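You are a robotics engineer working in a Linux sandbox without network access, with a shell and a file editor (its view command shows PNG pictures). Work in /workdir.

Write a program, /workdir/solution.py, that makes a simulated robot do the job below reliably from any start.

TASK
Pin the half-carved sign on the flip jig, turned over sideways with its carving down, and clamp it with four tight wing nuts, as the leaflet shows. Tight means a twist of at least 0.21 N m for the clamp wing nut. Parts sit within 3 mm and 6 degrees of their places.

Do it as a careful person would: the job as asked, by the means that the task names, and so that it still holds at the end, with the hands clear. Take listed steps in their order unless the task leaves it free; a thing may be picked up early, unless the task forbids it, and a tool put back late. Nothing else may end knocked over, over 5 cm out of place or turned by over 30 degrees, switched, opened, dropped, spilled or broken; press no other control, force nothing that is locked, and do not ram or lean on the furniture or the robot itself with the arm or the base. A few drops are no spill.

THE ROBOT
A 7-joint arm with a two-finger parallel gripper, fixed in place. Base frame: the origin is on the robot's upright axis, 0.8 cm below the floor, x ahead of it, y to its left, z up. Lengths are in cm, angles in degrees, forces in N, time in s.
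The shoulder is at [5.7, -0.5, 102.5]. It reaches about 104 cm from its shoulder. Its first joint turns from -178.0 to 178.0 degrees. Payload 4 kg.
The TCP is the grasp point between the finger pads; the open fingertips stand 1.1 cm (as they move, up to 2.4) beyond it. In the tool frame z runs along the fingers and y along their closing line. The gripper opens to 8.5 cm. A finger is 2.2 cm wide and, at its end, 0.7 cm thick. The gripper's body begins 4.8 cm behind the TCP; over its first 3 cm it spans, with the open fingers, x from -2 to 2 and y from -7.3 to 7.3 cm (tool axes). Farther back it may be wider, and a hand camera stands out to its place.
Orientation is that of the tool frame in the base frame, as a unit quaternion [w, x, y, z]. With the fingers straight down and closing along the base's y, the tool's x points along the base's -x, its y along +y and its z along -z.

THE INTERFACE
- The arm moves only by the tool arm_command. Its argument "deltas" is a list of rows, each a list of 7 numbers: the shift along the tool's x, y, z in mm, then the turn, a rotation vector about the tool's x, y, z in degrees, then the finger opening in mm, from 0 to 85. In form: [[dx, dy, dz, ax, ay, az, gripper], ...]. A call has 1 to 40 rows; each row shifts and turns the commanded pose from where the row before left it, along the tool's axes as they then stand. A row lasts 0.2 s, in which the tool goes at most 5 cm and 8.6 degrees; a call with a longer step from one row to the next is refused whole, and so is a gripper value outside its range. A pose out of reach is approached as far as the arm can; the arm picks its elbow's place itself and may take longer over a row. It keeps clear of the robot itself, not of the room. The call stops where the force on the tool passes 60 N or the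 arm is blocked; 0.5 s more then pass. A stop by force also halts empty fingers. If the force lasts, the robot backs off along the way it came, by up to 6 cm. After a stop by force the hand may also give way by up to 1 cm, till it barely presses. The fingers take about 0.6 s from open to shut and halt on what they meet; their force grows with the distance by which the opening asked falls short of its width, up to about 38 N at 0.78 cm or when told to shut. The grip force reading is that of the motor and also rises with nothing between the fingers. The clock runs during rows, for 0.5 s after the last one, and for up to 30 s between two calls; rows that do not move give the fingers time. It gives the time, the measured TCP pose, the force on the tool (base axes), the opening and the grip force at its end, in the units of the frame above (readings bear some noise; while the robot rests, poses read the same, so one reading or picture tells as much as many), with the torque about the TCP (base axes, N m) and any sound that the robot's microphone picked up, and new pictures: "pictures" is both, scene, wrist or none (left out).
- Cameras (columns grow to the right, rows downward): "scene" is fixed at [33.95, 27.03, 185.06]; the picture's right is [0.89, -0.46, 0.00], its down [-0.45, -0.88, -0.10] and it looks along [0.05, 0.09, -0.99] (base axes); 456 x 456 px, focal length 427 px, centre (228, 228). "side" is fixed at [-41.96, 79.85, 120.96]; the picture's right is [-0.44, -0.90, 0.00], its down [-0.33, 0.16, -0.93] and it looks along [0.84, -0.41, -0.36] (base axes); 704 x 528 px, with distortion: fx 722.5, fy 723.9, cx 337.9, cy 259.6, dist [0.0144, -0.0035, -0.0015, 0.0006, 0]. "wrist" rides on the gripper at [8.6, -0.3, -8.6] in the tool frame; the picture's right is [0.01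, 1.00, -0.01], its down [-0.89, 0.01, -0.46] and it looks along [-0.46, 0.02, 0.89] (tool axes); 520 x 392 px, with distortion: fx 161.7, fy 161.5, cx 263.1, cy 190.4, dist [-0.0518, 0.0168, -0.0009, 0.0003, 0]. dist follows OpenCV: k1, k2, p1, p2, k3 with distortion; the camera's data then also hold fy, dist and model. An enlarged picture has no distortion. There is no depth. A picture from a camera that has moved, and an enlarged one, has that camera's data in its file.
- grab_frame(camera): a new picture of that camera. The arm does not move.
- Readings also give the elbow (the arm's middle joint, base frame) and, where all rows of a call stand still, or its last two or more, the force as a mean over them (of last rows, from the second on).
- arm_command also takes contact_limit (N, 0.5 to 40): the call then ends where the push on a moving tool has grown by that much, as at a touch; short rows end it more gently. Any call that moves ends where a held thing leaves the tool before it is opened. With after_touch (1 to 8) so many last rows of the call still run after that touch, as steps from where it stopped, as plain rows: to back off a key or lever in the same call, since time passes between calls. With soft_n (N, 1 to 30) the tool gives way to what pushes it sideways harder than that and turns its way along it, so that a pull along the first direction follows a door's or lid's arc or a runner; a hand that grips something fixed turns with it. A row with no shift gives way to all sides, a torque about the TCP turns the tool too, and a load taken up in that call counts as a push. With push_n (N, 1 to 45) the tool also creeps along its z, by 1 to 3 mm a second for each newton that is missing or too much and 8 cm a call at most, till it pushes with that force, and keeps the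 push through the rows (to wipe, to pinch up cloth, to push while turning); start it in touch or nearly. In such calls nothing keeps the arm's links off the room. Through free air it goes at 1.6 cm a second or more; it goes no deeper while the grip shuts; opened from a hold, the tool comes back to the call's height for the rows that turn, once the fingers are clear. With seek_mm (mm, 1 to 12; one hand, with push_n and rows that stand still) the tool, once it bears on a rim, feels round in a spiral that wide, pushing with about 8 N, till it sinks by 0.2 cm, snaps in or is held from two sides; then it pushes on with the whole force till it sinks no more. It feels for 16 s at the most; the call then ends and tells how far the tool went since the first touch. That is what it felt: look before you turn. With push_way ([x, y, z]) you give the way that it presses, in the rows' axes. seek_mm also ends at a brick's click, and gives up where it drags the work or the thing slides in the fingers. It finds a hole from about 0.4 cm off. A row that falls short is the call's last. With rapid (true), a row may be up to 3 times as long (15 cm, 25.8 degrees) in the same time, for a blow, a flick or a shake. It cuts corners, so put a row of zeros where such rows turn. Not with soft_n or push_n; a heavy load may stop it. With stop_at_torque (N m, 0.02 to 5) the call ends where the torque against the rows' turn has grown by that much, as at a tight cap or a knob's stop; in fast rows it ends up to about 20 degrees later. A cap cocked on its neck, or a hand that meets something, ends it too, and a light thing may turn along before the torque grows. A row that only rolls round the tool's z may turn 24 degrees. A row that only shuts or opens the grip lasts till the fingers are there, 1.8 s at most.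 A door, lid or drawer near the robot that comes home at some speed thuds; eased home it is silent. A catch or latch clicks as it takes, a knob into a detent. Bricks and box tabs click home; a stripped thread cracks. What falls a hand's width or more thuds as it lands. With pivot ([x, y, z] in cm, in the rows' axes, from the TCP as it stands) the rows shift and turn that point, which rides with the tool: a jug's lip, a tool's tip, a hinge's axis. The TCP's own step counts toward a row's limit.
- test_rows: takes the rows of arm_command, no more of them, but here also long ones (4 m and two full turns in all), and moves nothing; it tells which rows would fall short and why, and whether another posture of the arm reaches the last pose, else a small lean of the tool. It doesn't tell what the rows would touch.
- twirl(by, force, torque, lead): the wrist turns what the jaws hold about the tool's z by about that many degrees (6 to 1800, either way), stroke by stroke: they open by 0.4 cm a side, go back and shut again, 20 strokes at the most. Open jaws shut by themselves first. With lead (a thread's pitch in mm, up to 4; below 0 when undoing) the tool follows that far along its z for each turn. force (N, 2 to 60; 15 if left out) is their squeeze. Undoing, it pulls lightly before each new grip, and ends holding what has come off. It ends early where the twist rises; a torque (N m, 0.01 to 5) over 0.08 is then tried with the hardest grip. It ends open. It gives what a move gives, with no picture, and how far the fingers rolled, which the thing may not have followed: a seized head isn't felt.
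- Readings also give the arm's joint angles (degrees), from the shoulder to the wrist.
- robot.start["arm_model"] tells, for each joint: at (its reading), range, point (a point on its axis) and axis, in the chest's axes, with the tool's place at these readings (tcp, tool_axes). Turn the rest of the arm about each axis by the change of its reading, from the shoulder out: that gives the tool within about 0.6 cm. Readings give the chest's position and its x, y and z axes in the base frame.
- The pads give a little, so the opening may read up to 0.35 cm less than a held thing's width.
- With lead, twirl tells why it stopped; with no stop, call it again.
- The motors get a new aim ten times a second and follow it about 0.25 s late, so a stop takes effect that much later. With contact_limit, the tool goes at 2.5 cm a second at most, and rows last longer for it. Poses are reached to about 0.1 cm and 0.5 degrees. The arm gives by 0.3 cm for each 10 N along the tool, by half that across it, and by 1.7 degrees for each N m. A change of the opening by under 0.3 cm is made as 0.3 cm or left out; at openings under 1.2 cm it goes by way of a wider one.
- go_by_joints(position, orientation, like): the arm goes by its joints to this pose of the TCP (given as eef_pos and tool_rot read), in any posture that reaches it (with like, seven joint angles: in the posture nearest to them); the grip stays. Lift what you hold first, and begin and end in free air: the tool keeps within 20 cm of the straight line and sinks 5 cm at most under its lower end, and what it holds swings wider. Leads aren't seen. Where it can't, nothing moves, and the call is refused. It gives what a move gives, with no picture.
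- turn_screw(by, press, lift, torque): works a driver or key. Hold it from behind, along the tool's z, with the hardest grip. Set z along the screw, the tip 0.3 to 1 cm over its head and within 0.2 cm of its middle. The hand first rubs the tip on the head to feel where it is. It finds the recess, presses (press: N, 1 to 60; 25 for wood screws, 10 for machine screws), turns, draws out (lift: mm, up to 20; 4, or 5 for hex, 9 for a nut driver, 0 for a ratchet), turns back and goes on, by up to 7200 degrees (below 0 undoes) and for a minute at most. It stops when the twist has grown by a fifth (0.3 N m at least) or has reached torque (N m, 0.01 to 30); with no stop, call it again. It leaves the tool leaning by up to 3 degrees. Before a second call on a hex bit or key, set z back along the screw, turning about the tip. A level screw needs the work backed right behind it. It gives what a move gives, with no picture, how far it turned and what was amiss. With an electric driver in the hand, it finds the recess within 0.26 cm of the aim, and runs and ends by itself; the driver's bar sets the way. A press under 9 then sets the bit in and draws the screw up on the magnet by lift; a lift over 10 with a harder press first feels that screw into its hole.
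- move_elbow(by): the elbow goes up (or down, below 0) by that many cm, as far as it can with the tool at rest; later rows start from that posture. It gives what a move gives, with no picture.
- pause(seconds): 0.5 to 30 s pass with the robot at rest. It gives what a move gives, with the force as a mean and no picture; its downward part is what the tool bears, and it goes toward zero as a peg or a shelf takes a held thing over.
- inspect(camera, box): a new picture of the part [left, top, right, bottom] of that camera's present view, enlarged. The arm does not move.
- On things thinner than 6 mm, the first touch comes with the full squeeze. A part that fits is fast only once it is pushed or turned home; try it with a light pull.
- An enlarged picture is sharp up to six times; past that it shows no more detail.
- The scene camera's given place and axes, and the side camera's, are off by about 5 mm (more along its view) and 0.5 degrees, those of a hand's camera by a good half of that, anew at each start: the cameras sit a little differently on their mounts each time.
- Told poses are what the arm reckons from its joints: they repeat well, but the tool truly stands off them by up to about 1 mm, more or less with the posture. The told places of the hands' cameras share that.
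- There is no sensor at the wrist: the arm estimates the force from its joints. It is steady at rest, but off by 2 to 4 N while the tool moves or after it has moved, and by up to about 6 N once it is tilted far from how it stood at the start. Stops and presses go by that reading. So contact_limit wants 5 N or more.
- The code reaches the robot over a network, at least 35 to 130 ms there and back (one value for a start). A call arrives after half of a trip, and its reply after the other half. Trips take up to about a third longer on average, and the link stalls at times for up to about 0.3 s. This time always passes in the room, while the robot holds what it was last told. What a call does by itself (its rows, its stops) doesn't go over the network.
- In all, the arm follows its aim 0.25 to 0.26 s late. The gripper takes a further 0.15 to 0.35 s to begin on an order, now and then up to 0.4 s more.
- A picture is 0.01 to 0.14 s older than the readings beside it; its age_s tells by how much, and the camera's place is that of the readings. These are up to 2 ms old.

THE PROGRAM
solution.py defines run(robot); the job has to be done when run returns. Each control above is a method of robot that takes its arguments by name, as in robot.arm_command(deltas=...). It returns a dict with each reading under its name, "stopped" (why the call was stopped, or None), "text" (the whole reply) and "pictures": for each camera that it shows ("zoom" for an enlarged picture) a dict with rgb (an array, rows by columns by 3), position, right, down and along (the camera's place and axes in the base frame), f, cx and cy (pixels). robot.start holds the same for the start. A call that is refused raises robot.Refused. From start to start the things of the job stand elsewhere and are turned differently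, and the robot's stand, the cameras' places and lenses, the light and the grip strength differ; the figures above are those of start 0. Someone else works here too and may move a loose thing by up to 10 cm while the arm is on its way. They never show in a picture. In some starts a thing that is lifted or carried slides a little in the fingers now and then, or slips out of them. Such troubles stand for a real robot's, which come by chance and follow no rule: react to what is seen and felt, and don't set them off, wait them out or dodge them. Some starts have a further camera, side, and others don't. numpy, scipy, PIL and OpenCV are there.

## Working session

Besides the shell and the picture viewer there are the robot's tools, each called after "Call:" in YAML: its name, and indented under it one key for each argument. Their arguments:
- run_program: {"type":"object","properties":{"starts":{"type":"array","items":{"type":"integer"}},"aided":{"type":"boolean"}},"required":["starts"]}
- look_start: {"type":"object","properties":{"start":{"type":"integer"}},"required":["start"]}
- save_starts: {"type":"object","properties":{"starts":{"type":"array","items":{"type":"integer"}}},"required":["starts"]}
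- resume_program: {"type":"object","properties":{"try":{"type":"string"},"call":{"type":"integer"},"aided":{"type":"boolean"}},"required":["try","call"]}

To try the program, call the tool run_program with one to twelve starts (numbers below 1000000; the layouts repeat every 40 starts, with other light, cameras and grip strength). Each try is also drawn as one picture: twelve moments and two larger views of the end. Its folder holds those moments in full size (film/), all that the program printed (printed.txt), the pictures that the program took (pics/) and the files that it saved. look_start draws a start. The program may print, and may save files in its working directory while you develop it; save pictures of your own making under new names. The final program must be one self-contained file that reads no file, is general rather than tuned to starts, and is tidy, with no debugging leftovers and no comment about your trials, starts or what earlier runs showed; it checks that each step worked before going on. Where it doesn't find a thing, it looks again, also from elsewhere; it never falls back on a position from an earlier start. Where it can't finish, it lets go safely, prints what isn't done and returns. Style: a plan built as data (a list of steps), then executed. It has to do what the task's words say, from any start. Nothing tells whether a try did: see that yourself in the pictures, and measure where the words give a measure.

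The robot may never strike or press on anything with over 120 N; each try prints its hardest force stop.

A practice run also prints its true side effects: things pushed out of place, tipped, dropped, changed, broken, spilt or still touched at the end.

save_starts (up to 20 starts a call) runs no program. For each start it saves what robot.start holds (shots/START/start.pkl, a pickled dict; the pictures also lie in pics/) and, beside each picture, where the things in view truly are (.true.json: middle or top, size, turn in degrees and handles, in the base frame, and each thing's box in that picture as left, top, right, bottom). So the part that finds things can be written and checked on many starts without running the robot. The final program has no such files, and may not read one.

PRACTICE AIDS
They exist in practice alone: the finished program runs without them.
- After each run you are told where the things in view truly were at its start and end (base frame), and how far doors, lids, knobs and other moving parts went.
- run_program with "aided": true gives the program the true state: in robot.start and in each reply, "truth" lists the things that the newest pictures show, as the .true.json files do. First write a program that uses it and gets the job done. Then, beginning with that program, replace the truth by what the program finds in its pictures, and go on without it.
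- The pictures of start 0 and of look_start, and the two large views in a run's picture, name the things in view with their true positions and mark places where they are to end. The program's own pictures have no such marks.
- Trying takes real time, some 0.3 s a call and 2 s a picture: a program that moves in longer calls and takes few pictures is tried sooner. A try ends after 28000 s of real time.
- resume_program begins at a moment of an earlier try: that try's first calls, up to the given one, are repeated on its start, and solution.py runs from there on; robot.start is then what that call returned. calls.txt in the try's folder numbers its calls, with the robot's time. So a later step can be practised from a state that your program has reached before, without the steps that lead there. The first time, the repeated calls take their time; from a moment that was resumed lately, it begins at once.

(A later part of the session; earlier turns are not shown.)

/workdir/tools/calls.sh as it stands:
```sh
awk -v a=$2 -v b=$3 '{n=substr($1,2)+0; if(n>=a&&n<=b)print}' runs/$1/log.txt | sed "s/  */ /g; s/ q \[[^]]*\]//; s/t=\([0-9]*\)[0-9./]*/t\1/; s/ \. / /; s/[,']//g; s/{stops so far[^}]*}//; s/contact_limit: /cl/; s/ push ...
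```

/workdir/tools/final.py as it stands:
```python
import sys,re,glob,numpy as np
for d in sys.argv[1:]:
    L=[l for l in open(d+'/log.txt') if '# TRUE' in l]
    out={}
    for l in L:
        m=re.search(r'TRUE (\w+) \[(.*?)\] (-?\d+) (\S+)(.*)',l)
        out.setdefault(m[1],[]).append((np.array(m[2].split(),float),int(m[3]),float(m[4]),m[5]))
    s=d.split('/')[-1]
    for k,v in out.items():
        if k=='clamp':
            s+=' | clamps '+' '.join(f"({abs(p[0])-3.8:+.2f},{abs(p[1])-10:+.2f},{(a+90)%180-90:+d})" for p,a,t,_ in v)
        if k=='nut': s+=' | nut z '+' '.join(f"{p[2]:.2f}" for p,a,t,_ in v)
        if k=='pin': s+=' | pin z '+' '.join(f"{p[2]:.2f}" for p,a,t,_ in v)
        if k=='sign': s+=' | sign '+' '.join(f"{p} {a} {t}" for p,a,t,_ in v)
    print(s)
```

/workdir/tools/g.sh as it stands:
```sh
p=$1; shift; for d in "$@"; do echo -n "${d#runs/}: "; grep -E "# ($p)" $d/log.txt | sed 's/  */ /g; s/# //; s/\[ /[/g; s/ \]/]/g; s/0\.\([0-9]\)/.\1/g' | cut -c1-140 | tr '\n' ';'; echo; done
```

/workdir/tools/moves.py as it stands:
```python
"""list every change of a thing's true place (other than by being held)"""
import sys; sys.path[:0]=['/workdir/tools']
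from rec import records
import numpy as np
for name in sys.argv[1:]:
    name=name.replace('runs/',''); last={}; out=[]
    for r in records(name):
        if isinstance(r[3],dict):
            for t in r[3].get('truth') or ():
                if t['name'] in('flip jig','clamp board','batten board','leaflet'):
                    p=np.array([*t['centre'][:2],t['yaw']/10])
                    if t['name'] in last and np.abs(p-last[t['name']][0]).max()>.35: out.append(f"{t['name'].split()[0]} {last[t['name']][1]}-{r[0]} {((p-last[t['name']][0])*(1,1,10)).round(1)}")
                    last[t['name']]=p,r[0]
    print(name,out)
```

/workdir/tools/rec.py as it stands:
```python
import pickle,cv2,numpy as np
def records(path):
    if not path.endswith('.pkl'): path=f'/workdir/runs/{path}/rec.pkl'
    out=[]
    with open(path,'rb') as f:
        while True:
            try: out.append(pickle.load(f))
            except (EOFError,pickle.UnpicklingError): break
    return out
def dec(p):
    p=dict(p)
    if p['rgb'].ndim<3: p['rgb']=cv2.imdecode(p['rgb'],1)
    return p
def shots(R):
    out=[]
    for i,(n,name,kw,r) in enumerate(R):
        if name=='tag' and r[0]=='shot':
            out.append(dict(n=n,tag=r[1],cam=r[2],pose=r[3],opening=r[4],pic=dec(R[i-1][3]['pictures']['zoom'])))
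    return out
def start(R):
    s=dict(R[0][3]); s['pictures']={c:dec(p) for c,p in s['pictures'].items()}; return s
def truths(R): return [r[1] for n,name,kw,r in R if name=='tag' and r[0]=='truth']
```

Call:
run_program:
  starts: [120,121,122,123,124,125,126,167,128,129,130,131]
  aided: true

```text
start 120: the program ran to its end; ended at 1209 s after 674 calls; force stops 0; side effects: none; picture: runs/037_start120/film.png
truly, at the start (base frame, cm): flip jig middle [41.6, 48.5, 79.1], turned -49.0 degrees; half-carved sign middle [27.2, 75.5, 81.0], turned -62.0 degrees; dowel pin middle [48.6, 24.8, 77.4], turned 136.0 degrees; dowel pin middle [53.9, 17.1, 77.4], turned 160.0 degrees; toe clamp middle [47.7, 21.1, 77.6], turned -114.0 degrees; toe clamp middle [70.6, 23.8, 77.6], turned 114.0 degrees; toe clamp middle [77.4, 35.2, 75.8], turned -74.0 degrees; toe clamp middle [67.3, 27.9, 77.6], turned 82.0 degrees; clamp wing nut middle [53.4, 31.6, 77.2], turned 57.0 degrees; clamp wing nut middle [59.8, 28.9, 77.2], turned 58.0 degrees; clamp wing nut middle [61.0, 8.9, 75.5], turned -123.0 degrees; clamp wing nut middle [57.1, 22.5, 77.2], turned -155.0 degrees; clamp board middle [60.1, 27.2, 75.7], turned -55.0 degrees
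truly, at the end (base frame, cm): flip jig middle [41.6, 48.3, 79.1], turned -49.0 degrees; half-carved sign middle [41.6, 48.3, 81.2], turned 131.0 degrees; dowel pin middle [36.5, 43.8, 81.2], turned 142.0 degrees; dowel pin middle [46.8, 52.8, 81.2], turned -162.0 degrees; toe clamp middle [52.0, 52.2, 81.6], turned -49.0 degrees; toe clamp middle [46.8, 58.0, 81.6], turned -49.0 degrees; toe clamp middle [36.4, 38.5, 81.6], turned 131.0 degrees; toe clamp middle [31.1, 44.4, 81.6], turned 132.0 degrees; clamp wing nut middle [36.4, 38.6, 83.3], turned 72.0 degrees; clamp wing nut middle [52.0, 52.2, 83.3], turned 77.0 degrees; clamp wing nut middle [31.2, 44.5, 83.3], turned -91.0 degrees; clamp wing nut middle [46.8, 58.1, 83.3], turned -107.0 degrees; clamp board middle [60.1, 27.2, 75.7], turned -55.0 degrees; batten board middle [27.5, 73.9, 77.6], turned -44.0 degrees; leaflet middle [69.1, 67.3, 88.1], turned -47.0 degrees
The sign is pinned and clamped.

start 121: the program ran to its end; ended at 1450 s after 731 calls; force stops 0; side effects: none; picture: runs/037_start121/film.png
truly, at the start (base frame, cm): flip jig middle [38.2, 37.7, 78.8], turned -49.0 degrees; half-carved sign middle [21.7, 57.2, 80.7], turned -86.0 degrees; dowel pin middle [48.0, 16.3, 77.1], turned 22.0 degrees; dowel pin middle [53.9, 9.0, 77.1], turned 125.0 degrees; toe clamp middle [54.4, 25.6, 77.2], turned 155.0 degrees; toe clamp middle [62.6, 3.5, 75.5], turned 51.0 degrees; toe clamp middle [65.9, 31.3, 77.2], turned 142.0 degrees; toe clamp middle [64.6, 18.3, 77.2], turned 58.0 degrees; clamp wing nut middle [44.1, 17.8, 76.9], turned 55.0 degrees; clamp wing nut middle [57.5, 17.0, 76.9], turned 2.0 degrees; clamp wing nut middle [50.4, 9.4, 76.9],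 turned 149.0 degrees; clamp wing nut middle [72.3, 7.3, 75.1], turned 4.0 degrees; clamp board middle [59.5, 19.5, 75.3], turned -51.0 degrees; leaflet middle [68.2, 52.4, 87.7], turned -47.0 degrees
truly, at the end (base frame, cm): flip jig middle [38.2, 37.8, 78.8], turned -49.0 degrees; half-carved sign middle [38.2, 37.8, 80.9], turned 131.0 degrees; dowel pin middle [33.0, 33.3, 80.9], turned 50.0 degrees; dowel pin middle [43.5, 42.3, 80.9], turned 161.0 degrees; toe clamp middle [32.9, 27.9, 81.3], turned 131.0 degrees; toe clamp middle [27.7, 34.0, 81.3], turned 130.0 degrees; toe clamp middle [48.8, 41.6, 81.3], turned -50.0 degrees; toe clamp middle [43.6, 47.6, 81.3], turned -49.0 degrees; clamp wing nut middle [43.6, 47.6, 83.0], turned -91.0 degrees; clamp wing nut middle [27.7, 34.0, 83.0], turned 98.0 degrees; clamp wing nut middle [48.7, 41.6, 83.0], turned -113.0 degrees; clamp wing nut middle [32.9, 27.9, 83.0], turned 80.0 degrees; clamp board middle [59.5, 19.5, 75.3], turned -51.0 degrees; batten board middle [21.8, 59.8, 77.3], turned -40.0 degrees; leaflet middle [68.2, 52.4, 87.7], turned -47.0 degrees
The sign is pinned and clamped.

start 122: the program ran to its end; ended at 1233 s after 679 calls; force stops 0; side effects: none; picture: runs/037_start122/film.png
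truly, at the start (base frame, cm): flip jig middle [42.6, 46.7, 78.2], turned -50.0 degrees; half-carved sign middle [22.7, 56.4, 80.1], turned -16.0 degrees; dowel pin middle [49.6, 23.3, 76.5], turned 3.0 degrees; dowel pin middle [56.7, 17.4, 76.5], turned -148.0 degrees; toe clamp middle [53.9, 36.0, 76.7], turned 60.0 degrees; toe clamp middle [60.2, 14.3, 76.7], turned 19.0 degrees; toe clamp middle [64.4, 37.1, 76.7], turned -89.0 degrees; toe clamp middle [66.5, 26.3, 76.7], turned -136.0 degrees; clamp wing nut middle [52.6, 21.5, 76.4], turned 78.0 degrees; clamp wing nut middle [47.9, 26.4, 76.4], turned -174.0 degrees; clamp wing nut middle [68.4, 18.4, 74.6], turned -173.0 degrees; clamp wing nut middle [73.3, 23.6, 74.6], turned 29.0 degrees; batten board middle [23.3, 59.0, 76.8], turned -35.0 degrees; clamp board middle [60.0, 28.6, 74.8], turned -40.0 degrees
truly, at the end (base frame, cm): flip jig middle [42.5, 46.6, 78.2], turned -50.0 degrees; half-carved sign middle [42.6, 46.6, 80.3], turned 130.0 degrees; dowel pin middle [47.7, 50.9, 80.3], turned 24.0 degrees; dowel pin middle [37.4, 42.3, 80.3], turned -78.0 degrees; toe clamp middle [47.9, 56.1, 80.7], turned -50.0 degrees; toe clamp middle [32.3, 43.0, 80.7], turned 130.0 degrees; toe clamp middle [52.8, 50.1, 80.7], turned -50.0 degrees; toe clamp middle [37.2, 37.1, 80.7], turned 130.0 degrees; clamp wing nut middle [52.8, 50.1, 82.3], turned 35.0 degrees; clamp wing nut middle [32.3, 43.0, 82.3], turned 32.0 degrees; clamp wing nut middle [37.2, 37.1, 82.3], turned 31.0 degrees; clamp wing nut middle [47.9, 56.1, 82.3], turned 28.0 degrees; clamp board middle [60.0, 28.6, 74.8], turned -40.0 degrees; batten board middle [23.3, 59.0, 76.8], turned -35.0 degrees; leaflet middle [63.3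, 64.0, 87.2], turned -50.0 degrees
The sign is pinned and clamped.

start 123: the program ran to its end; ended at 1344 s after 771 calls; force stops 0; side effects: none; picture: runs/037_start123/film.png
truly, at the start (base frame, cm): flip jig middle [52.3, 42.4, 78.0], turned -44.0 degrees; half-carved sign middle [43.8, 66.0, 79.7], turned 29.0 degrees; dowel pin middle [56.5, 18.3, 76.3], turned -14.0 degrees; dowel pin middle [61.5, 10.6, 76.3], turned 103.0 degrees; toe clamp middle [62.5, 27.3, 76.5], turned -93.0 degrees; toe clamp middle [86.2, 15.6, 74.8], turned 28.0 degrees; toe clamp middle [73.1, 28.9, 76.5], turned -106.0 degrees; toe clamp middle [76.6, 16.6, 76.5], turned 117.0 degrees; clamp wing nut middle [66.6, 19.4, 76.2], turned 154.0 degrees; clamp wing nut middle [55.7, 14.5, 76.2], turned -62.0 degrees; clamp wing nut middle [72.5, 6.2, 74.4], turned -169.0 degrees; clamp wing nut middle [66.6, 14.4, 76.2], turned -163.0 degrees; clamp board middle [68.0, 20.3, 74.6], turned -57.0 degrees
truly, at the end (base frame, cm): 
put on clamp 1: a part is no longer where it was measured
The sign is pinned and clamped.

start 124: the program ran to its end; ended at 1279 s after 673 calls; force stops 0; side effects: none; picture: runs/037_start124/film.png
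truly, at the start (base frame, cm): flip jig middle [41.3, 38.4, 79.4], turned -54.0 degrees; half-carved sign middle [26.0, 65.4, 81.0], turned -152.0 degrees; dowel pin middle [46.5, 16.0, 77.6], turned -35.0 degrees; dowel pin middle [52.0, 7.9, 77.6], turned 18.0 degrees; toe clamp middle [51.6, 30.8, 76.5], turned -51.0 degrees; toe clamp middle [63.4, 14.1, 77.8], turned -72.0 degrees; toe clamp middle [76.9, 23.1, 76.2], turned 72.0 degrees; toe clamp middle [72.3, 17.6, 77.8], turned -17.0 degrees; clamp wing nut middle [42.8, 23.3, 75.6], turned -146.0 degrees; clamp wing nut middle [63.9, 25.4, 77.5], turned -85.0 degrees; clamp wing nut middle [67.7, 22.8, 77.5], turned 10.0 degrees; clamp wing nut middle [53.5, 3.5, 77.5], turned 62.0 degrees; clamp board middle [58.6, 18.3, 75.8], turned -56.0 degrees
truly, at the end (base frame, cm): flip jig middle [41.4, 38.4, 79.4], turned -54.0 degrees; half-carved sign middle [41.4, 38.4, 81.6], turned 126.0 degrees; dowel pin middle [35.6, 34.2, 81.6], turned -5.0 degrees; dowel pin middle [47.2, 42.5, 81.6], turned 122.0 degrees; toe clamp middle [47.9, 48.1, 82.0], turned -54.0 degrees; toe clamp middle [52.5, 41.3, 82.0], turned -54.0 degrees; toe clamp middle [35.0, 28.8, 82.0], turned 125.0 degrees; toe clamp middle [30.3, 35.4, 82.0], turned 125.0 degrees; clamp wing nut middle [52.6, 41.4, 83.8], turned -35.0 degrees; clamp wing nut middle [47.8, 48.0, 83.8], turned -38.0 degrees; clamp wing nut middle [35.0, 28.8, 83.8], turned -32.0 degrees; clamp wing nut middle [30.3, 35.4, 83.8], turned 142.0 degrees; clamp board middle [58.6, 18.3, 75.8], turned -56.0 degrees; batten board middle [28.1, 64.4, 77.6], turned -63.0 degrees; leaflet middle [70.3, 54.6, 88.2], turned -63.0 degrees
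The sign is pinned and clamped.

start 125: the program ran to its end; ended at 1398 s after 831 calls; force stops 0; side effects: none; picture: runs/037_start125/film.png
truly, at the start (base frame, cm): flip jig middle [35.7, 40.3, 77.6], turned -50.0 degrees; half-carved sign middle [13.4, 59.7, 79.9], turned 117.0 degrees; dowel pin middle [39.6, 18.4, 75.8], turned 38.0 degrees; dowel pin middle [44.9, 10.4, 75.8], turned 34.0 degrees; toe clamp middle [52.2, 30.0, 76.0], turned -160.0 degrees; toe clamp middle [58.6, 23.3, 76.0], turned -1.0 degrees; toe clamp middle [66.0, 36.0, 74.2], turned 130.0 degrees; toe clamp middle [58.0, 13.4, 76.0], turned -28.0 degrees; clamp wing nut middle [40.4, 14.0, 75.6], turned 128.0 degrees; clamp wing nut middle [47.3, 17.1, 75.6], turned 87.0 degrees; clamp wing nut middle [51.8, 6.1, 73.8], turned 58.0 degrees; clamp wing nut middle [45.4, 6.3, 75.6], turned 162.0 degrees; clamp board middle [51.6, 20.5, 74.0], turned -57.0 degrees
truly, at the end (base frame, cm): flip jig middle [35.7, 40.3, 77.6], turned -50.0 degrees; half-carved sign middle [35.7, 40.3, 79.7], turned 130.0 degrees; dowel pin middle [30.4, 35.8, 79.7], turned 65.0 degrees; dowel pin middle [41.1, 44.8, 79.7], turned 66.0 degrees; toe clamp middle [41.3, 50.3, 80.1], turned -49.0 degrees; toe clamp middle [24.9, 36.5, 80.1], turned 129.0 degrees; toe clamp middle [30.2, 30.3, 80.1], turned 130.0 degrees; toe clamp middle [46.4, 44.0, 80.1], turned -50.0 degrees; clamp wing nut middle [46.4, 44.1, 81.8], turned 74.0 degrees; clamp wing nut middle [25.0, 36.5, 81.8], turned 89.0 degrees; clamp wing nut middle [30.2, 30.3, 81.8], turned 75.0 degrees; clamp wing nut middle [41.2, 50.2, 81.8], turned 73.0 degrees; clamp board middle [51.6, 20.5, 74.0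], turned -57.0 degrees; batten board middle [15.1, 60.7, 76.2], turned -47.0 degrees; leaflet middle [57.4, 62.5, 86.4], turned -60.0 degrees
The sign is pinned and clamped.

start 126: the program ran to its end; ended at 1190 s after 649 calls; force stops 0; side effects: none; picture: runs/037_start126/film.png
truly, at the start (base frame, cm): flip jig middle [39.0, 47.4, 77.3], turned -43.0 degrees; half-carved sign middle [22.0, 64.7, 80.0], turned -12.0 degrees; dowel pin middle [52.0, 22.6, 75.7], turned -81.0 degrees; dowel pin middle [59.0, 17.6, 75.7], turned -139.0 degrees; toe clamp middle [64.6, 35.2, 75.8], turned -56.0 degrees; toe clamp middle [70.9, 16.2, 74.2], turned 103.0 degrees; toe clamp middle [76.9, 42.5, 74.2], turned 130.0 degrees; toe clamp middle [78.2, 28.9, 74.2], turned 131.0 degrees; clamp wing nut middle [47.6, 22.9, 75.5], turned 3.0 degrees; clamp wing nut middle [57.0, 35.8, 75.5], turned 20.0 degrees; clamp wing nut middle [59.9, 24.5, 75.5], turned 48.0 degrees; clamp wing nut middle [72.4, 30.2, 75.5], turned 75.0 degrees; clamp board middle [61.4, 28.4, 74.1], turned -35.0 degrees
truly, at the end (base frame, cm): flip jig middle [39.0, 47.3, 77.3], turned -42.0 degrees; half-carved sign middle [39.0, 47.4, 79.2], turned 138.0 degrees; dowel pin middle [43.3, 52.1, 79.3], turned -49.0 degrees; dowel pin middle [34.7, 42.6, 79.3], turned -97.0 degrees; toe clamp middle [29.9, 42.7, 79.6], turned 138.0 degrees; toe clamp middle [48.3, 52.1, 79.6], turned -42.0 degrees; toe clamp middle [35.2, 37.7, 79.6], turned 138.0 degrees; toe clamp middle [42.8, 56.9, 79.6], turned -42.0 degrees; clamp wing nut middle [48.3, 52.0, 81.2], turned 57.0 degrees; clamp wing nut middle [42.9, 57.0, 81.2], turned 78.0 degrees; clamp wing nut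 middle [29.8, 42.7, 81.2], turned -101.0 degrees; clamp wing nut middle [35.2, 37.7, 81.2], turned -119.0 degrees; clamp board middle [61.4, 28.4, 74.1], turned -35.0 degrees; batten board middle [19.7, 64.8, 76.3], turned -41.0 degrees; leaflet middle [62.2, 65.7, 86.5], turned -39.0 degrees
The sign is pinned and clamped.

start 167: the program ran to its end; ended at 1641 s after 1024 calls; force stops 0; side effects: none; picture: runs/037_start167/film.png
truly, at the start (base frame, cm): flip jig middle [50.3, 28.3, 77.4], turned -46.0 degrees; half-carved sign middle [46.6, 56.6, 79.7], turned -55.0 degrees; dowel pin middle [57.0, 1.3, 75.8], turned 165.0 degrees; dowel pin middle [61.2, -6.0, 75.8], turned 125.0 degrees; toe clamp middle [69.3, 10.1, 75.9], turned -33.0 degrees; toe clamp middle [71.1, 1.2, 75.9], turned -109.0 degrees; toe clamp middle [84.3, 5.2, 74.3], turned 20.0 degrees; toe clamp middle [76.6, 5.0, 75.9], turned 78.0 degrees; clamp wing nut middle [58.5, -10.3, 74.0], turned -112.0 degrees; clamp wing nut middle [53.4, 4.2, 75.6], turned -127.0 degrees; clamp wing nut middle [69.1, -9.2, 74.6], turned 38.0 degrees; clamp wing nut middle [80.5, -7.8, 74.0], turned 65.0 degrees; clamp board middle [67.7, 2.6, 74.2], turned -60.0 degrees
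truly, at the end (base frame, cm): flip jig middle [50.3, 28.2, 77.4], turned -46.0 degrees; half-carved sign middle [50.3, 28.2, 79.3], turned 134.0 degrees; dowel pin middle [54.7, 32.6, 79.3], turned -161.0 degrees; dowel pin middle [45.8, 23.9, 79.3], turned 160.0 degrees; toe clamp middle [54.6, 37.4, 79.6], turned -46.0 degrees; toe clamp middle [59.6, 32.3, 79.6], turned -45.0 degrees; toe clamp middle [46.1, 19.1, 79.6], turned 134.0 degrees; toe clamp middle [41.0, 24.2, 79.6], turned 134.0 degrees; clamp wing nut middle [54.5, 37.4, 81.1], turned -35.0 degrees; clamp wing nut middle [59.5, 32.2, 81.1], turned -50.0 degrees; clamp wing nut middle [46.0, 19.1, 81.1], turned -59.0 degrees; clamp wing nut middle [41.1, 24.2, 81.1], turned 114.0 degrees; clamp board middle [67.7, 2.6, 74.2], turned -60.0 degrees; batten board middle [46.7, 55.2, 76.3], turned -82.0 degrees; leaflet middle [82.4, 44.0, 86.7], turned -63.0 degrees
put on clamp 1: a part is no longer where it was measured
screw down nut 4: the fingers don't find a nut on its stud
The sign is pinned and clamped.

start 128: the program ran to its end; ended at 1299 s after 666 calls; force stops 0; side effects: none; picture: runs/037_start128/film.png
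truly, at the start (base frame, cm): flip jig middle [31.9, 45.9, 79.2], turned 130.0 degrees; half-carved sign middle [16.1, 63.6, 81.0], turned 123.0 degrees; dowel pin middle [43.5, 19.1, 77.5], turned 36.0 degrees; dowel pin middle [50.7, 13.3, 77.5], turned 170.0 degrees; toe clamp middle [53.5, 39.0, 77.6], turned -142.0 degrees; toe clamp middle [56.4, 11.7, 77.6], turned -11.0 degrees; toe clamp middle [74.1, 32.2, 75.9], turned 137.0 degrees; toe clamp middle [61.3, 30.7, 77.6], turned 8.0 degrees; clamp wing nut middle [45.6, 26.2, 77.3], turned -10.0 degrees; clamp wing nut middle [56.4, 31.3, 77.3], turned -54.0 degrees; clamp wing nut middle [56.4, 20.1, 77.3], turned 83.0 degrees; clamp wing nut middle [69.5, 21.5, 75.5], turned -50.0 degrees; clamp board middle [53.8, 24.7, 75.8], turned -38.0 degrees
truly, at the end (base frame, cm): flip jig middle [31.9, 45.8, 79.2], turned 130.0 degrees; half-carved sign middle [31.9, 45.8, 81.3], turned -50.0 degrees; dowel pin middle [37.1, 50.2, 81.3], turned 63.0 degrees; dowel pin middle [26.7, 41.4, 81.3], turned -147.0 degrees; toe clamp middle [42.3, 49.5, 81.6], turned -50.0 degrees; toe clamp middle [37.3, 55.4, 81.6], turned -50.0 degrees; toe clamp middle [26.5, 36.1, 81.6], turned 131.0 degrees; toe clamp middle [21.5, 42.1, 81.6], turned 130.0 degrees; clamp wing nut middle [42.3, 49.4, 83.3], turned -99.0 degrees; clamp wing nut middle [21.5, 42.1, 83.3], turned -85.0 degrees; clamp wing nut middle [37.2, 55.4, 83.3], turned 85.0 degrees; clamp wing nut middle [26.5, 36.2, 83.3], turned -82.0 degrees; leaflet middle [56.6, 66.9, 88.1], turned -35.0 degrees; batten board middle [17.1, 64.2, 77.6], turned -47.0 degrees; clamp board middle [53.8, 24.7, 75.8], turned -38.0 degrees
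The sign is pinned and clamped.

start 129: the program ran to its end; ended at 1437 s after 718 calls; force stops 0; side effects: none; picture: runs/037_start129/film.png
truly, at the start (base frame, cm): flip jig middle [26.3, 54.1, 77.8], turned -35.0 degrees; half-carved sign middle [6.4, 68.0, 79.7], turned -105.0 degrees; dowel pin middle [38.2, 34.5, 76.1], turned 179.0 degrees; dowel pin middle [45.7, 29.1, 76.1], turned 43.0 degrees; toe clamp middle [43.3, 47.6, 76.2], turned -37.0 degrees; toe clamp middle [60.1, 36.4, 75.6], turned -175.0 degrees; toe clamp middle [50.3, 52.3, 76.2], turned -9.0 degrees; toe clamp middle [62.7, 44.4, 76.2], turned -18.0 degrees; clamp wing nut middle [38.9, 30.3, 75.9], turned -13.0 degrees; clamp wing nut middle [48.1, 40.9, 75.9], turned 15.0 degrees; clamp wing nut middle [52.4, 29.7, 75.9], turned 158.0 degrees; clamp wing nut middle [52.9, 40.3, 75.9], turned -6.0 degrees; clamp board middle [48.2, 40.6, 74.4], turned -36.0 degrees
truly, at the end (base frame, cm): flip jig middle [26.4, 54.0, 77.8], turned -35.0 degrees; half-carved sign middle [26.4, 54.0, 79.9], turned 145.0 degrees; dowel pin middle [22.4, 48.5, 79.9], turned -159.0 degrees; dowel pin middle [30.3, 59.5, 79.9], turned 81.0 degrees; toe clamp middle [35.4, 60.2, 80.2], turned -35.0 degrees; toe clamp middle [29.1, 64.7, 80.2], turned -35.0 degrees; toe clamp middle [17.2, 47.8, 80.2], turned 145.0 degrees; toe clamp middle [23.6, 43.4, 80.2], turned 144.0 degrees; clamp wing nut middle [35.5, 60.1, 81.9], turned -84.0 degrees; clamp wing nut middle [29.1, 64.6, 81.9], turned -88.0 degrees; clamp wing nut middle [17.3, 47.8, 81.9], turned 104.0 degrees; clamp wing nut middle [23.6, 43.3, 81.9], turned -91.0 degrees; clamp board middle [48.2,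 40.6, 74.4], turned -36.0 degrees; batten board middle [5.2, 68.0, 76.3], turned -17.0 degrees; leaflet middle [49.4, 71.7, 86.8], turned -34.0 degrees
The sign is pinned and clamped.

start 130: the program ran to its end; ended at 1333 s after 713 calls; force stops 0; side effects: none; picture: runs/037_start130/film.png
truly, at the start (base frame, cm): flip jig middle [38.1, 41.7, 77.9], turned -39.0 degrees; half-carved sign middle [8.3, 55.2, 79.7], turned -176.0 degrees; dowel pin middle [48.0, 22.4, 76.2], turned 127.0 degrees; dowel pin middle [55.4, 16.9, 76.2], turned -10.0 degrees; toe clamp middle [56.8, 24.0, 76.3], turned 151.0 degrees; toe clamp middle [69.6, 26.5, 76.3], turned 50.0 degrees; toe clamp middle [64.9, 36.7, 76.3], turned 138.0 degrees; toe clamp middle [68.8, 17.0, 74.6], turned 54.0 degrees; clamp wing nut middle [44.0, 20.1, 74.9], turned 162.0 degrees; clamp wing nut middle [49.8, 19.9, 76.0], turned 3.0 degrees; clamp wing nut middle [74.7, 27.5, 74.3], turned -140.0 degrees; clamp wing nut middle [60.3, 11.7, 74.3], turned 92.0 degrees; clamp board middle [58.1, 28.3, 74.5], turned -37.0 degrees
truly, at the end (base frame, cm): flip jig middle [38.1, 41.6, 77.9], turned -39.0 degrees; half-carved sign middle [38.1, 41.6, 79.9], turned 141.0 degrees; dowel pin middle [33.9, 36.3, 79.9], turned 97.0 degrees; dowel pin middle [42.4, 46.9, 80.1], turned 22.0 degrees; toe clamp middle [28.7, 36.0, 80.3], turned 142.0 degrees; toe clamp middle [34.7, 31.2, 80.3], turned 142.0 degrees; toe clamp middle [47.5, 47.2, 80.3], turned -39.0 degrees; toe clamp middle [41.5, 52.1, 80.3], turned -39.0 degrees; clamp wing nut middle [41.4, 52.0, 82.0], turned 135.0 degrees; clamp wing nut middle [47.5, 47.2, 82.0], turned -49.0 degrees; clamp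 wing nut middle [28.7, 36.1, 82.0], turned -35.0 degrees; clamp wing nut middle [34.7, 31.2, 82.0], turned 134.0 degrees; clamp board middle [58.1, 28.3, 74.5], turned -37.0 degrees; batten board middle [10.5, 54.8, 76.3], turned -56.0 degrees
The sign is pinned and clamped.

start 131: the program ran to its end; ended at 1380 s after 693 calls; force stops 0; side effects: none; picture: runs/037_start131/film.png
truly, at the start (base frame, cm): flip jig middle [32.4, 38.5, 78.5], turned 133.0 degrees; half-carved sign middle [17.8, 54.7, 80.3], turned -69.0 degrees; dowel pin middle [40.7, 17.7, 76.7], turned 165.0 degrees; dowel pin middle [47.6, 11.3, 76.7], turned -37.0 degrees; toe clamp middle [43.8, 28.2, 76.9], turned 97.0 degrees; toe clamp middle [54.2, 16.7, 76.9], turned 86.0 degrees; toe clamp middle [65.2, 35.1, 75.1], turned 104.0 degrees; toe clamp middle [64.8, 21.6, 76.9], turned 42.0 degrees; clamp wing nut middle [52.1, 35.4, 76.5], turned 19.0 degrees; clamp wing nut middle [50.6, 24.5, 76.5], turned 153.0 degrees; clamp wing nut middle [46.3, 18.8, 76.5], turned -65.0 degrees; clamp wing nut middle [59.1, 10.3, 74.8], turned 66.0 degrees; batten board middle [16.3, 56.1, 76.9], turned -44.0 degrees
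truly, at the end (base frame, cm): flip jig middle [32.5, 38.5, 78.5], turned 133.0 degrees; half-carved sign middle [32.5, 38.5, 80.6], turned -47.0 degrees; dowel pin middle [27.4, 33.8, 80.6], turned -173.0 degrees; dowel pin middle [37.5, 43.2, 80.6], turned 0.0 degrees; toe clamp middle [27.4, 28.4, 81.0], turned 132.0 degrees; toe clamp middle [22.1, 34.3, 81.0], turned 133.0 degrees; toe clamp middle [42.9, 42.7, 81.0], turned -47.0 degrees; toe clamp middle [37.4, 48.5, 81.0], turned -47.0 degrees; clamp wing nut middle [27.5, 28.5, 82.7], turned 60.0 degrees; clamp wing nut middle [22.1, 34.3, 82.7], turned -105.0 degrees; clamp wing nut middle [42.8, 42.7, 82.7], turned 46.0 degrees; clamp wing nut middle [37.4, 48.5, 82.7], turned -119.0 degrees; leaflet middle [55.5, 63.8, 87.4], turned -46.0 degrees; batten board middle [16.3, 56.1, 76.9], turned -44.0 degrees; clamp board middle [51.6, 22.5, 75.0], turned -43.0 degrees
The sign is pinned and clamped.
```

```bash
cd /workdir && python3 tools/moves.py runs/037*; python3 tools/final.py runs/037*; bash tools/g.sh "proud" runs/037* runs/036* | cut -c1-150; grep -n TROUBLE runs/037_start167/log.txt; ls runs/037_start123 runs/037_start123/film
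```

```text
037_start120 []
037_start121 []
037_start122 []
037_start123 ['flip 50-51 [-1.3 -0.6 -1. ]']
037_start124 []
037_start125 []
037_start126 []
037_start128 []
037_start129 []
037_start130 []
037_start131 []
037_start167 []
037_start120 | sign [-0.    0.    0.56] -180 180.0 | pin z 0.56 0.56 | clamps (-0.06,+0.12,+0) (+0.02,-0.02,+0) (+0.10,+0.05,+0) (+0.01,+0.19,+1) | nut z 2.60 2.60 2.60 2.60
037_start121 | sign [-0.   -0.    0.49] -180 180.0 | pin z 0.49 0.49 | clamps (+0.07,+0.07,+0) (+0.03,+0.02,-1) (+0.09,+0.09,-1) (-0.06,+0.08,+0) | nut z 2.50 2.50 2.50 2.50
037_start122 | sign [0.06 0.08 0.54] 180 180.0 | pin z 0.54 0.54 | clamps (-0.07,+0.09,+0) (-0.05,-0.03,+0) (+0.09,-0.02,+0) (+0.00,+0.01,+0) | nut z 2.51 2.51 2.51 2.51
037_start123
037_start124 | sign [-0.    0.    0.55] -180 180.0 | pin z 0.55 0.55 | clamps (-0.01,+0.14,+0) (+0.02,-0.07,+0) (-0.03,+0.01,-1) (-0.06,-0.02,-1) | nut z 2.59 2.59 2.59 2.59
037_start125 | sign [-0.   -0.    0.55] 180 180.0 | pin z 0.55 0.55 | clamps (-0.01,+0.10,+1) (+0.02,+0.07,-1) (+0.05,+0.02,+0) (+0.04,-0.06,+0) | nut z 2.52 2.52 2.52 2.52
037_start126 | sign [-0.07  0.08  0.44] -180 180.0 | pin z 0.55 0.55 | clamps (-0.06,-0.14,+0) (-0.05,+0.16,+0) (+0.00,-0.02,+0) (+0.00,-0.02,+0) | nut z 2.51 2.51 2.51 2.51
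037_start128 | sign [-0.   -0.    0.57] 180 180.0 | pin z 0.57 0.57 | clamps (+0.00,+0.05,+0) (-0.08,+0.05,+0) (+0.00,+0.12,+1) (+0.00,+0.05,+0) | nut z 2.51 2.51 2.51 2.51
037_start129 | sign [-0.    0.    0.57] -180 180.0 | pin z 0.57 0.57 | clamps (-0.12,-0.01,+0) (+0.06,+0.03,+0) (+0.04,+0.10,+0) (-0.07,+0.01,-1) | nut z 2.52 2.52 2.52 2.52
037_start130 | sign [-0.    0.    0.53] 180 180.0 | pin z 0.53 0.72 | clamps (-0.04,+0.07,+1) (-0.01,+0.05,+1) (-0.04,+0.07,+0) (+0.05,+0.13,+0) | nut z 2.59 2.59 2.59 2.59
037_start131 | sign [0.   0.   0.56] 180 180.0 | pin z 0.56 0.56 | clamps (-0.07,+0.16,-1) (+0.05,+0.01,+0) (+0.05,+0.01,+0) (-0.01,-0.05,+0) | nut z 2.57 2.57 2.57 2.57
037_start167 | sign [-0.    0.    0.62] 180 180.0 | pin z 0.62 0.62 | clamps (+0.01,+0.12,+0) (+0.00,+0.13,+1) (+0.01,-0.03,+0) (+0.07,+0.06,+0) | nut z 2.54 2.54 2.54 2.54
037_start120: [87] proud .02;[130] proud -.14;[184] proud -.08;
037_start121: [85] proud -.11;[128] proud -.12;[214] proud -.12;
037_start122: [106] proud -.12;[163] proud -.1;[217] proud -.11;
037_start123: [122] proud -.14;[165] proud -.12;[222] proud -.13;
037_start124: [82] proud -.09;[118] proud -.1;[172] proud -.09;
037_start125: [142] proud -.1;[202] proud -.11;[266] proud -.1;
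037_start126: [80] proud -.02;[122] proud .01;[199] proud .01;
037_start128: [87] proud -.14;[132] proud -.13;[219] proud -.12;
037_start129: [97] proud -.05;[141] proud -.07;[265] proud -.05;
037_start130: [91] proud .05;[131] proud -.11;[231] proud -.11;
037_start131: [89] proud -.06;[132] proud -.05;[237] proud -.06;
037_start167: [125] proud -.12;[162] proud -.11;[221] proud -.05;
036_start29: [137] proud -.01;[176] proud -.02;[259] proud .01;
036_start60: [119] proud -.17;[162] proud -.15;[292] proud -.17;
036_start62: [88] proud -.05;[128] proud -.06;[212] proud -.05;
036_start64: [118] proud -.05;[160] proud -.06;[290] proud -.04;
036_start65: [108] proud -.1;[168] proud -.1;[282] proud -.09;
036_start66: [93] proud -.13;[135] proud -.13;[227] proud -.13;
036_start68: [139] proud -.06;[184] proud -.04;[286] proud -.04;
036_start69: [129] proud -.05;[168] proud -.07;[256] proud -.08;
181:[231] # TROUBLE a part is no longer where it was measured
785:[980] # TROUBLE the fingers don't find a nut on its stud
runs/037_start123:
calls.txt
film
film.png
log.txt
pics
printed.txt
rec.pkl
solution.py

runs/037_start123/film:
00_0s.png
01_56s.png
02_105s.png
03_147s.png
04_208s.png
05_307s.png
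06_473s.png
07_664s.png
08_829s.png
09_976s.png
10_1205s.png
11_1344s.png
```

View /workdir/runs/037_start123/film.png

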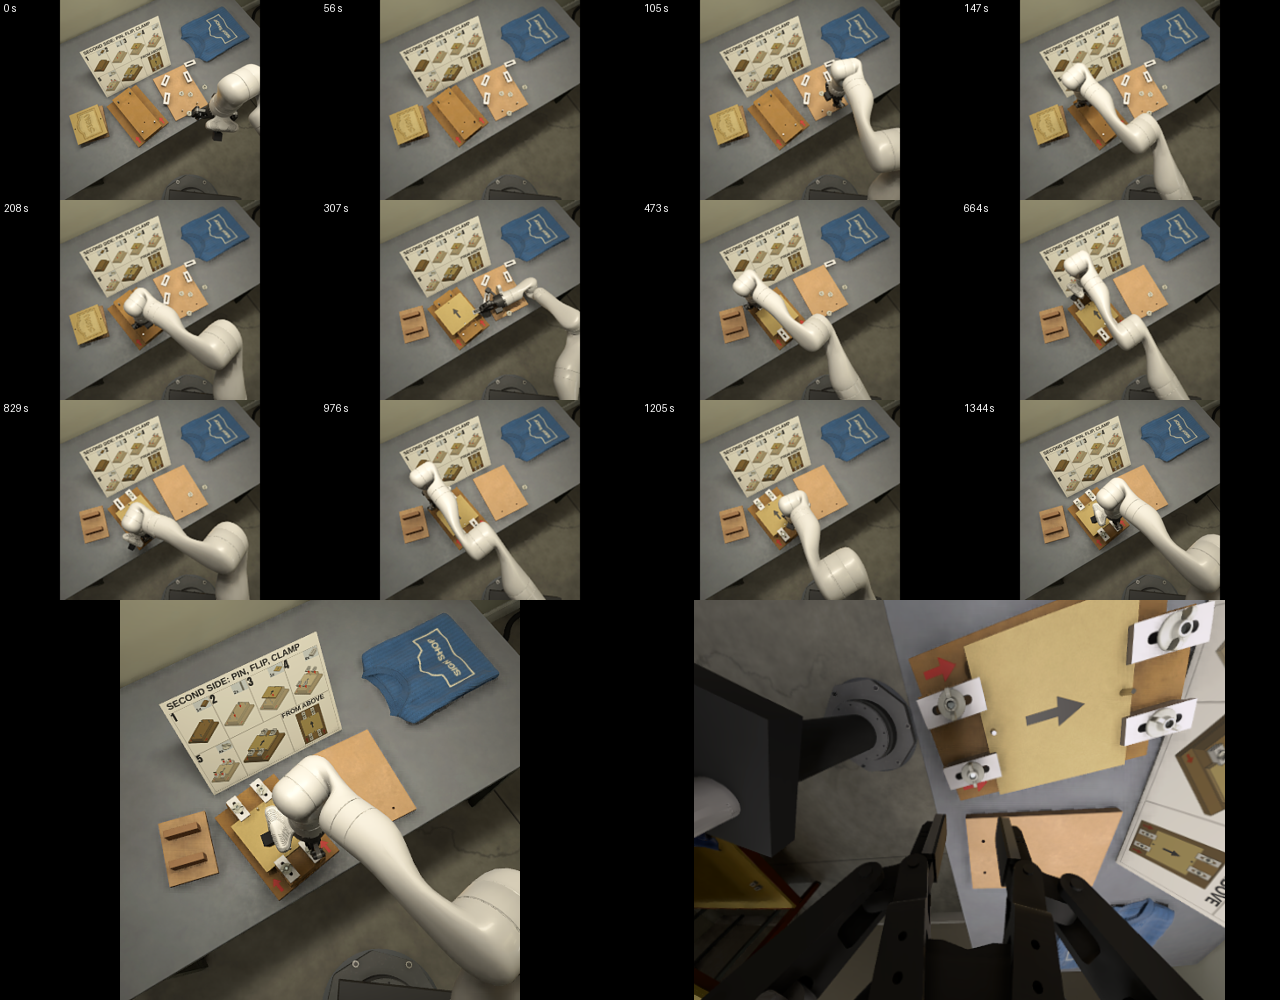

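```bash
cd /workdir && cat > /tmp/r6.py <<'EOF'
import sys; sys.path.append('/workdir/tools')
from rec import records
for name in ('037_start123','035_start28'):
    R=[r for r in records(name) if isinstance(r[3],dict) and r[1] in('inspect','grab_frame')]
    print([(r[0],len(r[3].get('truth') or ())) for r in R][-30:])
    print([t for r in R if r[3].get('truth') for t in r[3]['truth']][-8:])
EOF
python3 /tmp/r6.py; bash tools/calls.sh 037_start130 74 92 150; bash tools/calls.sh 037_start120 76 88 150
```

```text
[(413, 15), (418, 15), (420, 14), (423, 14), (431, 15), (432, 15), (493, 15), (494, 15), (499, 14), (501, 14), (504, 14), (512, 15), (513, 15), (573, 0), (574, 0), (579, 0), (581, 0), (584, 0), (592, 0), (593, 0), (672, 15), (673, 15), (678, 15), (680, 15), (683, 15), (691, 15), (692, 15), (766, 0), (767, 0), (771, 0)]
[{'name': 'toe clamp', 'centre': [41.1, 37.2, 80.5], 'size': [3.0, 6.8, 2.0], 'yaw': 136.0, 'tilt': 0, 'foot_top_z': [79.5, 81.5]}, {'name': 'clamp wing nut', 'centre': [61.0, 46.3, 82.1], 'size': [3.0, 2.4, 1.3], 'yaw': -169.0, 'tilt': 0, 'foot_top_z': [81.5, 82.8]}, {'name': 'clamp wing nut', 'centre': [41.1, 37.2, 82.1], 'size': [3.0, 2.4, 1.3], 'yaw': 131.0, 'tilt': 0, 'foot_top_z': [81.5, 82.8]}, {'name': 'clamp wing nut', 'centre': [46.6, 31.8, 85.0], 'size': [3.0, 2.4, 1.3], 'yaw': 61.0, 'tilt': 1, 'foot_top_z': [84.3, 85.7]}, {'name': 'clamp wing nut', 'centre': [55.4, 51.8, 82.1], 'size': [3.0, 2.4, 1.3], 'yaw': 114.0, 'tilt': 0, 'foot_top_z': [81.5, 82.8]}, {'name': 'clamp board', 'centre': [68.0, 20.3, 74.6], 'size': [20.5, 27.6, 1.7], 'yaw': -57.0, 'tilt': 0, 'foot_top_z': [73.8, 75.5]}, {'name': 'batten board', 'centre': [45.0, 64.9, 76.4], 'size': [12.9, 17.8, 5.3], 'yaw': -68.0, 'tilt': 0, 'foot_top_z': [73.8, 79.1]}, {'name': 'leaflet',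 'centre': [80.7, 49.3, 87.0], 'size': [42.0, 19.3, 26.5], 'yaw': -55.0, 'tilt': 0, 'foot_top_z': [73.8, 100.3]}]
[(536, 15), (537, 15), (545, 12), (546, 12), (548, 12), (549, 12), (553, 15), (555, 15), (580, 15), (581, 15), (586, 12), (587, 12), (588, 12), (589, 12), (590, 12), (595, 14), (597, 13), (600, 13), (608, 15), (609, 15), (662, 15), (663, 15), (668, 14), (670, 14), (673, 14), (683, 15), (684, 15), (734, 0), (735, 0), (739, 0)]
[{'name': 'toe clamp', 'centre': [22.2, 50.4, 79.5], 'size': [2.9, 6.4, 1.9], 'yaw': 64.0, 'tilt': 0, 'foot_top_z': [78.6, 80.5]}, {'name': 'clamp wing nut', 'centre': [36.4, 35.2, 81.1], 'size': [2.8, 2.3, 1.2], 'yaw': -167.0, 'tilt': 0, 'foot_top_z': [80.5, 81.7]}, {'name': 'clamp wing nut', 'centre': [39.6, 41.9, 81.1], 'size': [2.8, 2.3, 1.2], 'yaw': -168.0, 'tilt': 0, 'foot_top_z': [80.5, 81.7]}, {'name': 'clamp wing nut', 'centre': [19.1, 43.7, 83.8], 'size': [2.8, 2.3, 1.2], 'yaw': 94.0, 'tilt': 1, 'foot_top_z': [83.2, 84.5]}, {'name': 'clamp wing nut', 'centre': [22.2, 50.3, 81.1], 'size': [2.8, 2.3, 1.2], 'yaw': -146.0, 'tilt': 0, 'foot_top_z': [80.5, 81.7]}, {'name': 'batten board', 'centre': [7.6, 55.8, 75.9], 'size': [13.1, 16.0, 5.6], 'yaw': -26.0, 'tilt': 0, 'foot_top_z': [73.2, 78.7]}, {'name': 'clamp board', 'centre': [55.0, 31.4, 74.0], 'size': [19.4, 26.1, 1.6], 'yaw': -31.0, 'tilt': 0, 'foot_top_z': [73.2, 74.8]}, {'name': 'leaflet', 'centre': [52.3, 71.6, 86.4], 'size': [42.0, 19.3, 26.5], 'yaw': -47.0, 'tilt': 0, 'foot_top_z': [73.1, 99.7]}]
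[74] # whole 0.75 0.75 [-0. -0. -0.05]
[75] arm 3 t93 [42.35 47.1 84.46] F [0.5 -2.1 1.6] M [0.29 -0.03 0.06] w 0.59 
[76] arm 2 t94 [42.32 47.13 83.83] F [0.3 -1.4 2.4] M [0.18 -0.01 0.14] w 0.59 
[77] arm 7 {push_n: 4} t96 [42.25 47.06 83.42] F [0.4 -0.4 2.5] M [0.0 0.05 0.03] w 0.59 
[78] arm 6 {push_n: 10} t98 [42.32 47.06 82.96] F [-1.3 -2.1 8.1] M [0.12 0.0 0.11] w 0.59 
[79] arm 6 {push_n: 15} t99 [42.3 47.04 82.28] F [0.6 -1.4 10.9] M [0.2 -0.01 0.08] w 0.59 
[80] arm 6 {push_n: 9.0} t101 [42.3 47.05 82.25] F [1.1 -2.2 8.8] M [0.2 0.02 0.09] w 0.59 
[81] arm 6 {push_n: 3.0} t103 [42.31 47.05 82.25] F [3.3 -1.6 3.0] M [0.24 -0.02 0.08] w 0.59 
[82] arm 2 t104 [42.18 47.1 82.29] F [0.7 -0.5 2.3] M [0.05 0.08 0.1] w 1.78 
[83] arm 4 t106 [42.03 47.07 85.86] F [-0.9 0.1 0.3] M [-0.05 -0.06 0.05] w 1.78 
[84] arm 1 t106 [42.06 47.03 87.04] F [-1.3 0.0 1.4] M [-0.02 -0.18 -0.04] w 1.78 
[85] arm 2 t108 [42.07 47.12 87.04] F [-0.7 0.9 1.7] M [-0.12 -0.12 0.06] w 0.0 
[86] arm 1 t109 [42.35 46.98 86.33] F [-1.5 0.3 0.7] M [-0.11 -0.23 0.13] w 0.0 
[87] arm 11 {cl7} t111 [42.34 47.03 84.51] F [-0.4 -0.1 2.6] M [-0.08 -0.14 0.09] w 0.0 ! 11: the force on the tool changed by as much as was ask 
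[88] arm 6 {push_n: 10} t113 [42.32 47.02 84.49] F [-0.3 -1.1 10.5] M [-0.07 -0.08 0.14] w 0.0 
[89] arm 6 {push_n: 6.5} t115 [42.33 47.02 84.49] F [-0.5 0.4 6.0] M [-0.05 -0.09 0.12] w 0.0 
[90] arm 6 {push_n: 3.0} t117 [42.33 47.0 84.5] F [0.2 0.2 2.3] M [-0.11 -0.08 0.12] w 0.0 
[91] arm 2 t118 [42.35 46.95 87.46] F [-1.3 -0.7 1.9] M [0.02 -0.31 -0.02] w 0.0 
[91] # proud 0.05
[91] # STATE put in pin 1
[92] arm 2 t119 [42.39 46.94 87.48] F [-1.0 -0.8 1.8] M [0.01 -0.27 -0.02] w 3.99 
[76] arm 1 t105 [46.85 53.04 87.59] F [-0.1 -0.5 3.4] M [0.14 -0.11 0.05] w 0.0 
[77] arm 11 {cl7} t107 [46.87 53.09 86.67] F [0.5 1.8 3.6] M [-0.04 -0.16 0.18] w 0.0 ! 9: the force on the tool changed by as much as was aske 
[78] arm 6 {push_n: 10} t109 [46.75 52.99 86.64] F [1.0 0.3 9.4] M [0.07 0.12 0.14] w 0.0 
[79] arm 6 {push_n: 15} t111 [46.77 52.96 86.62] F [1.1 -0.1 15.0] M [0.14 0.1 0.13] w 0.0 
[80] arm 6 {push_n: 21} t113 [46.83 52.98 86.33] F [-0.4 -0.2 20.9] M [0.02 0.04 0.15] w 0.0 
[81] arm 6 {push_n: 27} t114 [46.68 52.93 85.66] F [0.9 -1.4 22.3] M [0.02 0.33 0.14] w 0.0 
[82] arm 6 {push_n: 33} t116 [46.7 52.93 85.65] F [-0.8 -2.8 33.4] M [-0.07 0.4 0.12] w 0.0 
[83] arm 6 {push_n: 25.5} t118 [46.72 52.95 85.65] F [-0.6 -3.2 25.8] M [0.03 0.51 0.11] w 0.0 
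[84] arm 6 {push_n: 18.0} t120 [46.75 52.99 85.67] F [-2.8 -3.5 17.9] M [0.06 0.07 0.08] w 0.0 
[85] arm 6 {push_n: 10.5} t122 [46.77 53.01 85.69] F [-2.8 -3.7 10.2] M [0.13 0.15 0.08] w 0.0 
[86] arm 6 {push_n: 3.0} t123 [46.99 53.08 85.87] F [-1.8 -0.7 2.4] M [-0.02 -0.12 -0.02] w 0.0 
[87] arm 2 t124 [47.08 53.11 88.91] F [-1.9 1.2 0.8] M [-0.18 -0.36 -0.01] w 0.0 
[87] # proud 0.02
[87] # STATE put in pin 1
[88] arm 2 t126 [47.06 53.11 88.91] F [-1.6 1.3 1.4] M [-0.19 -0.31 -0.01] w 4.01 
```

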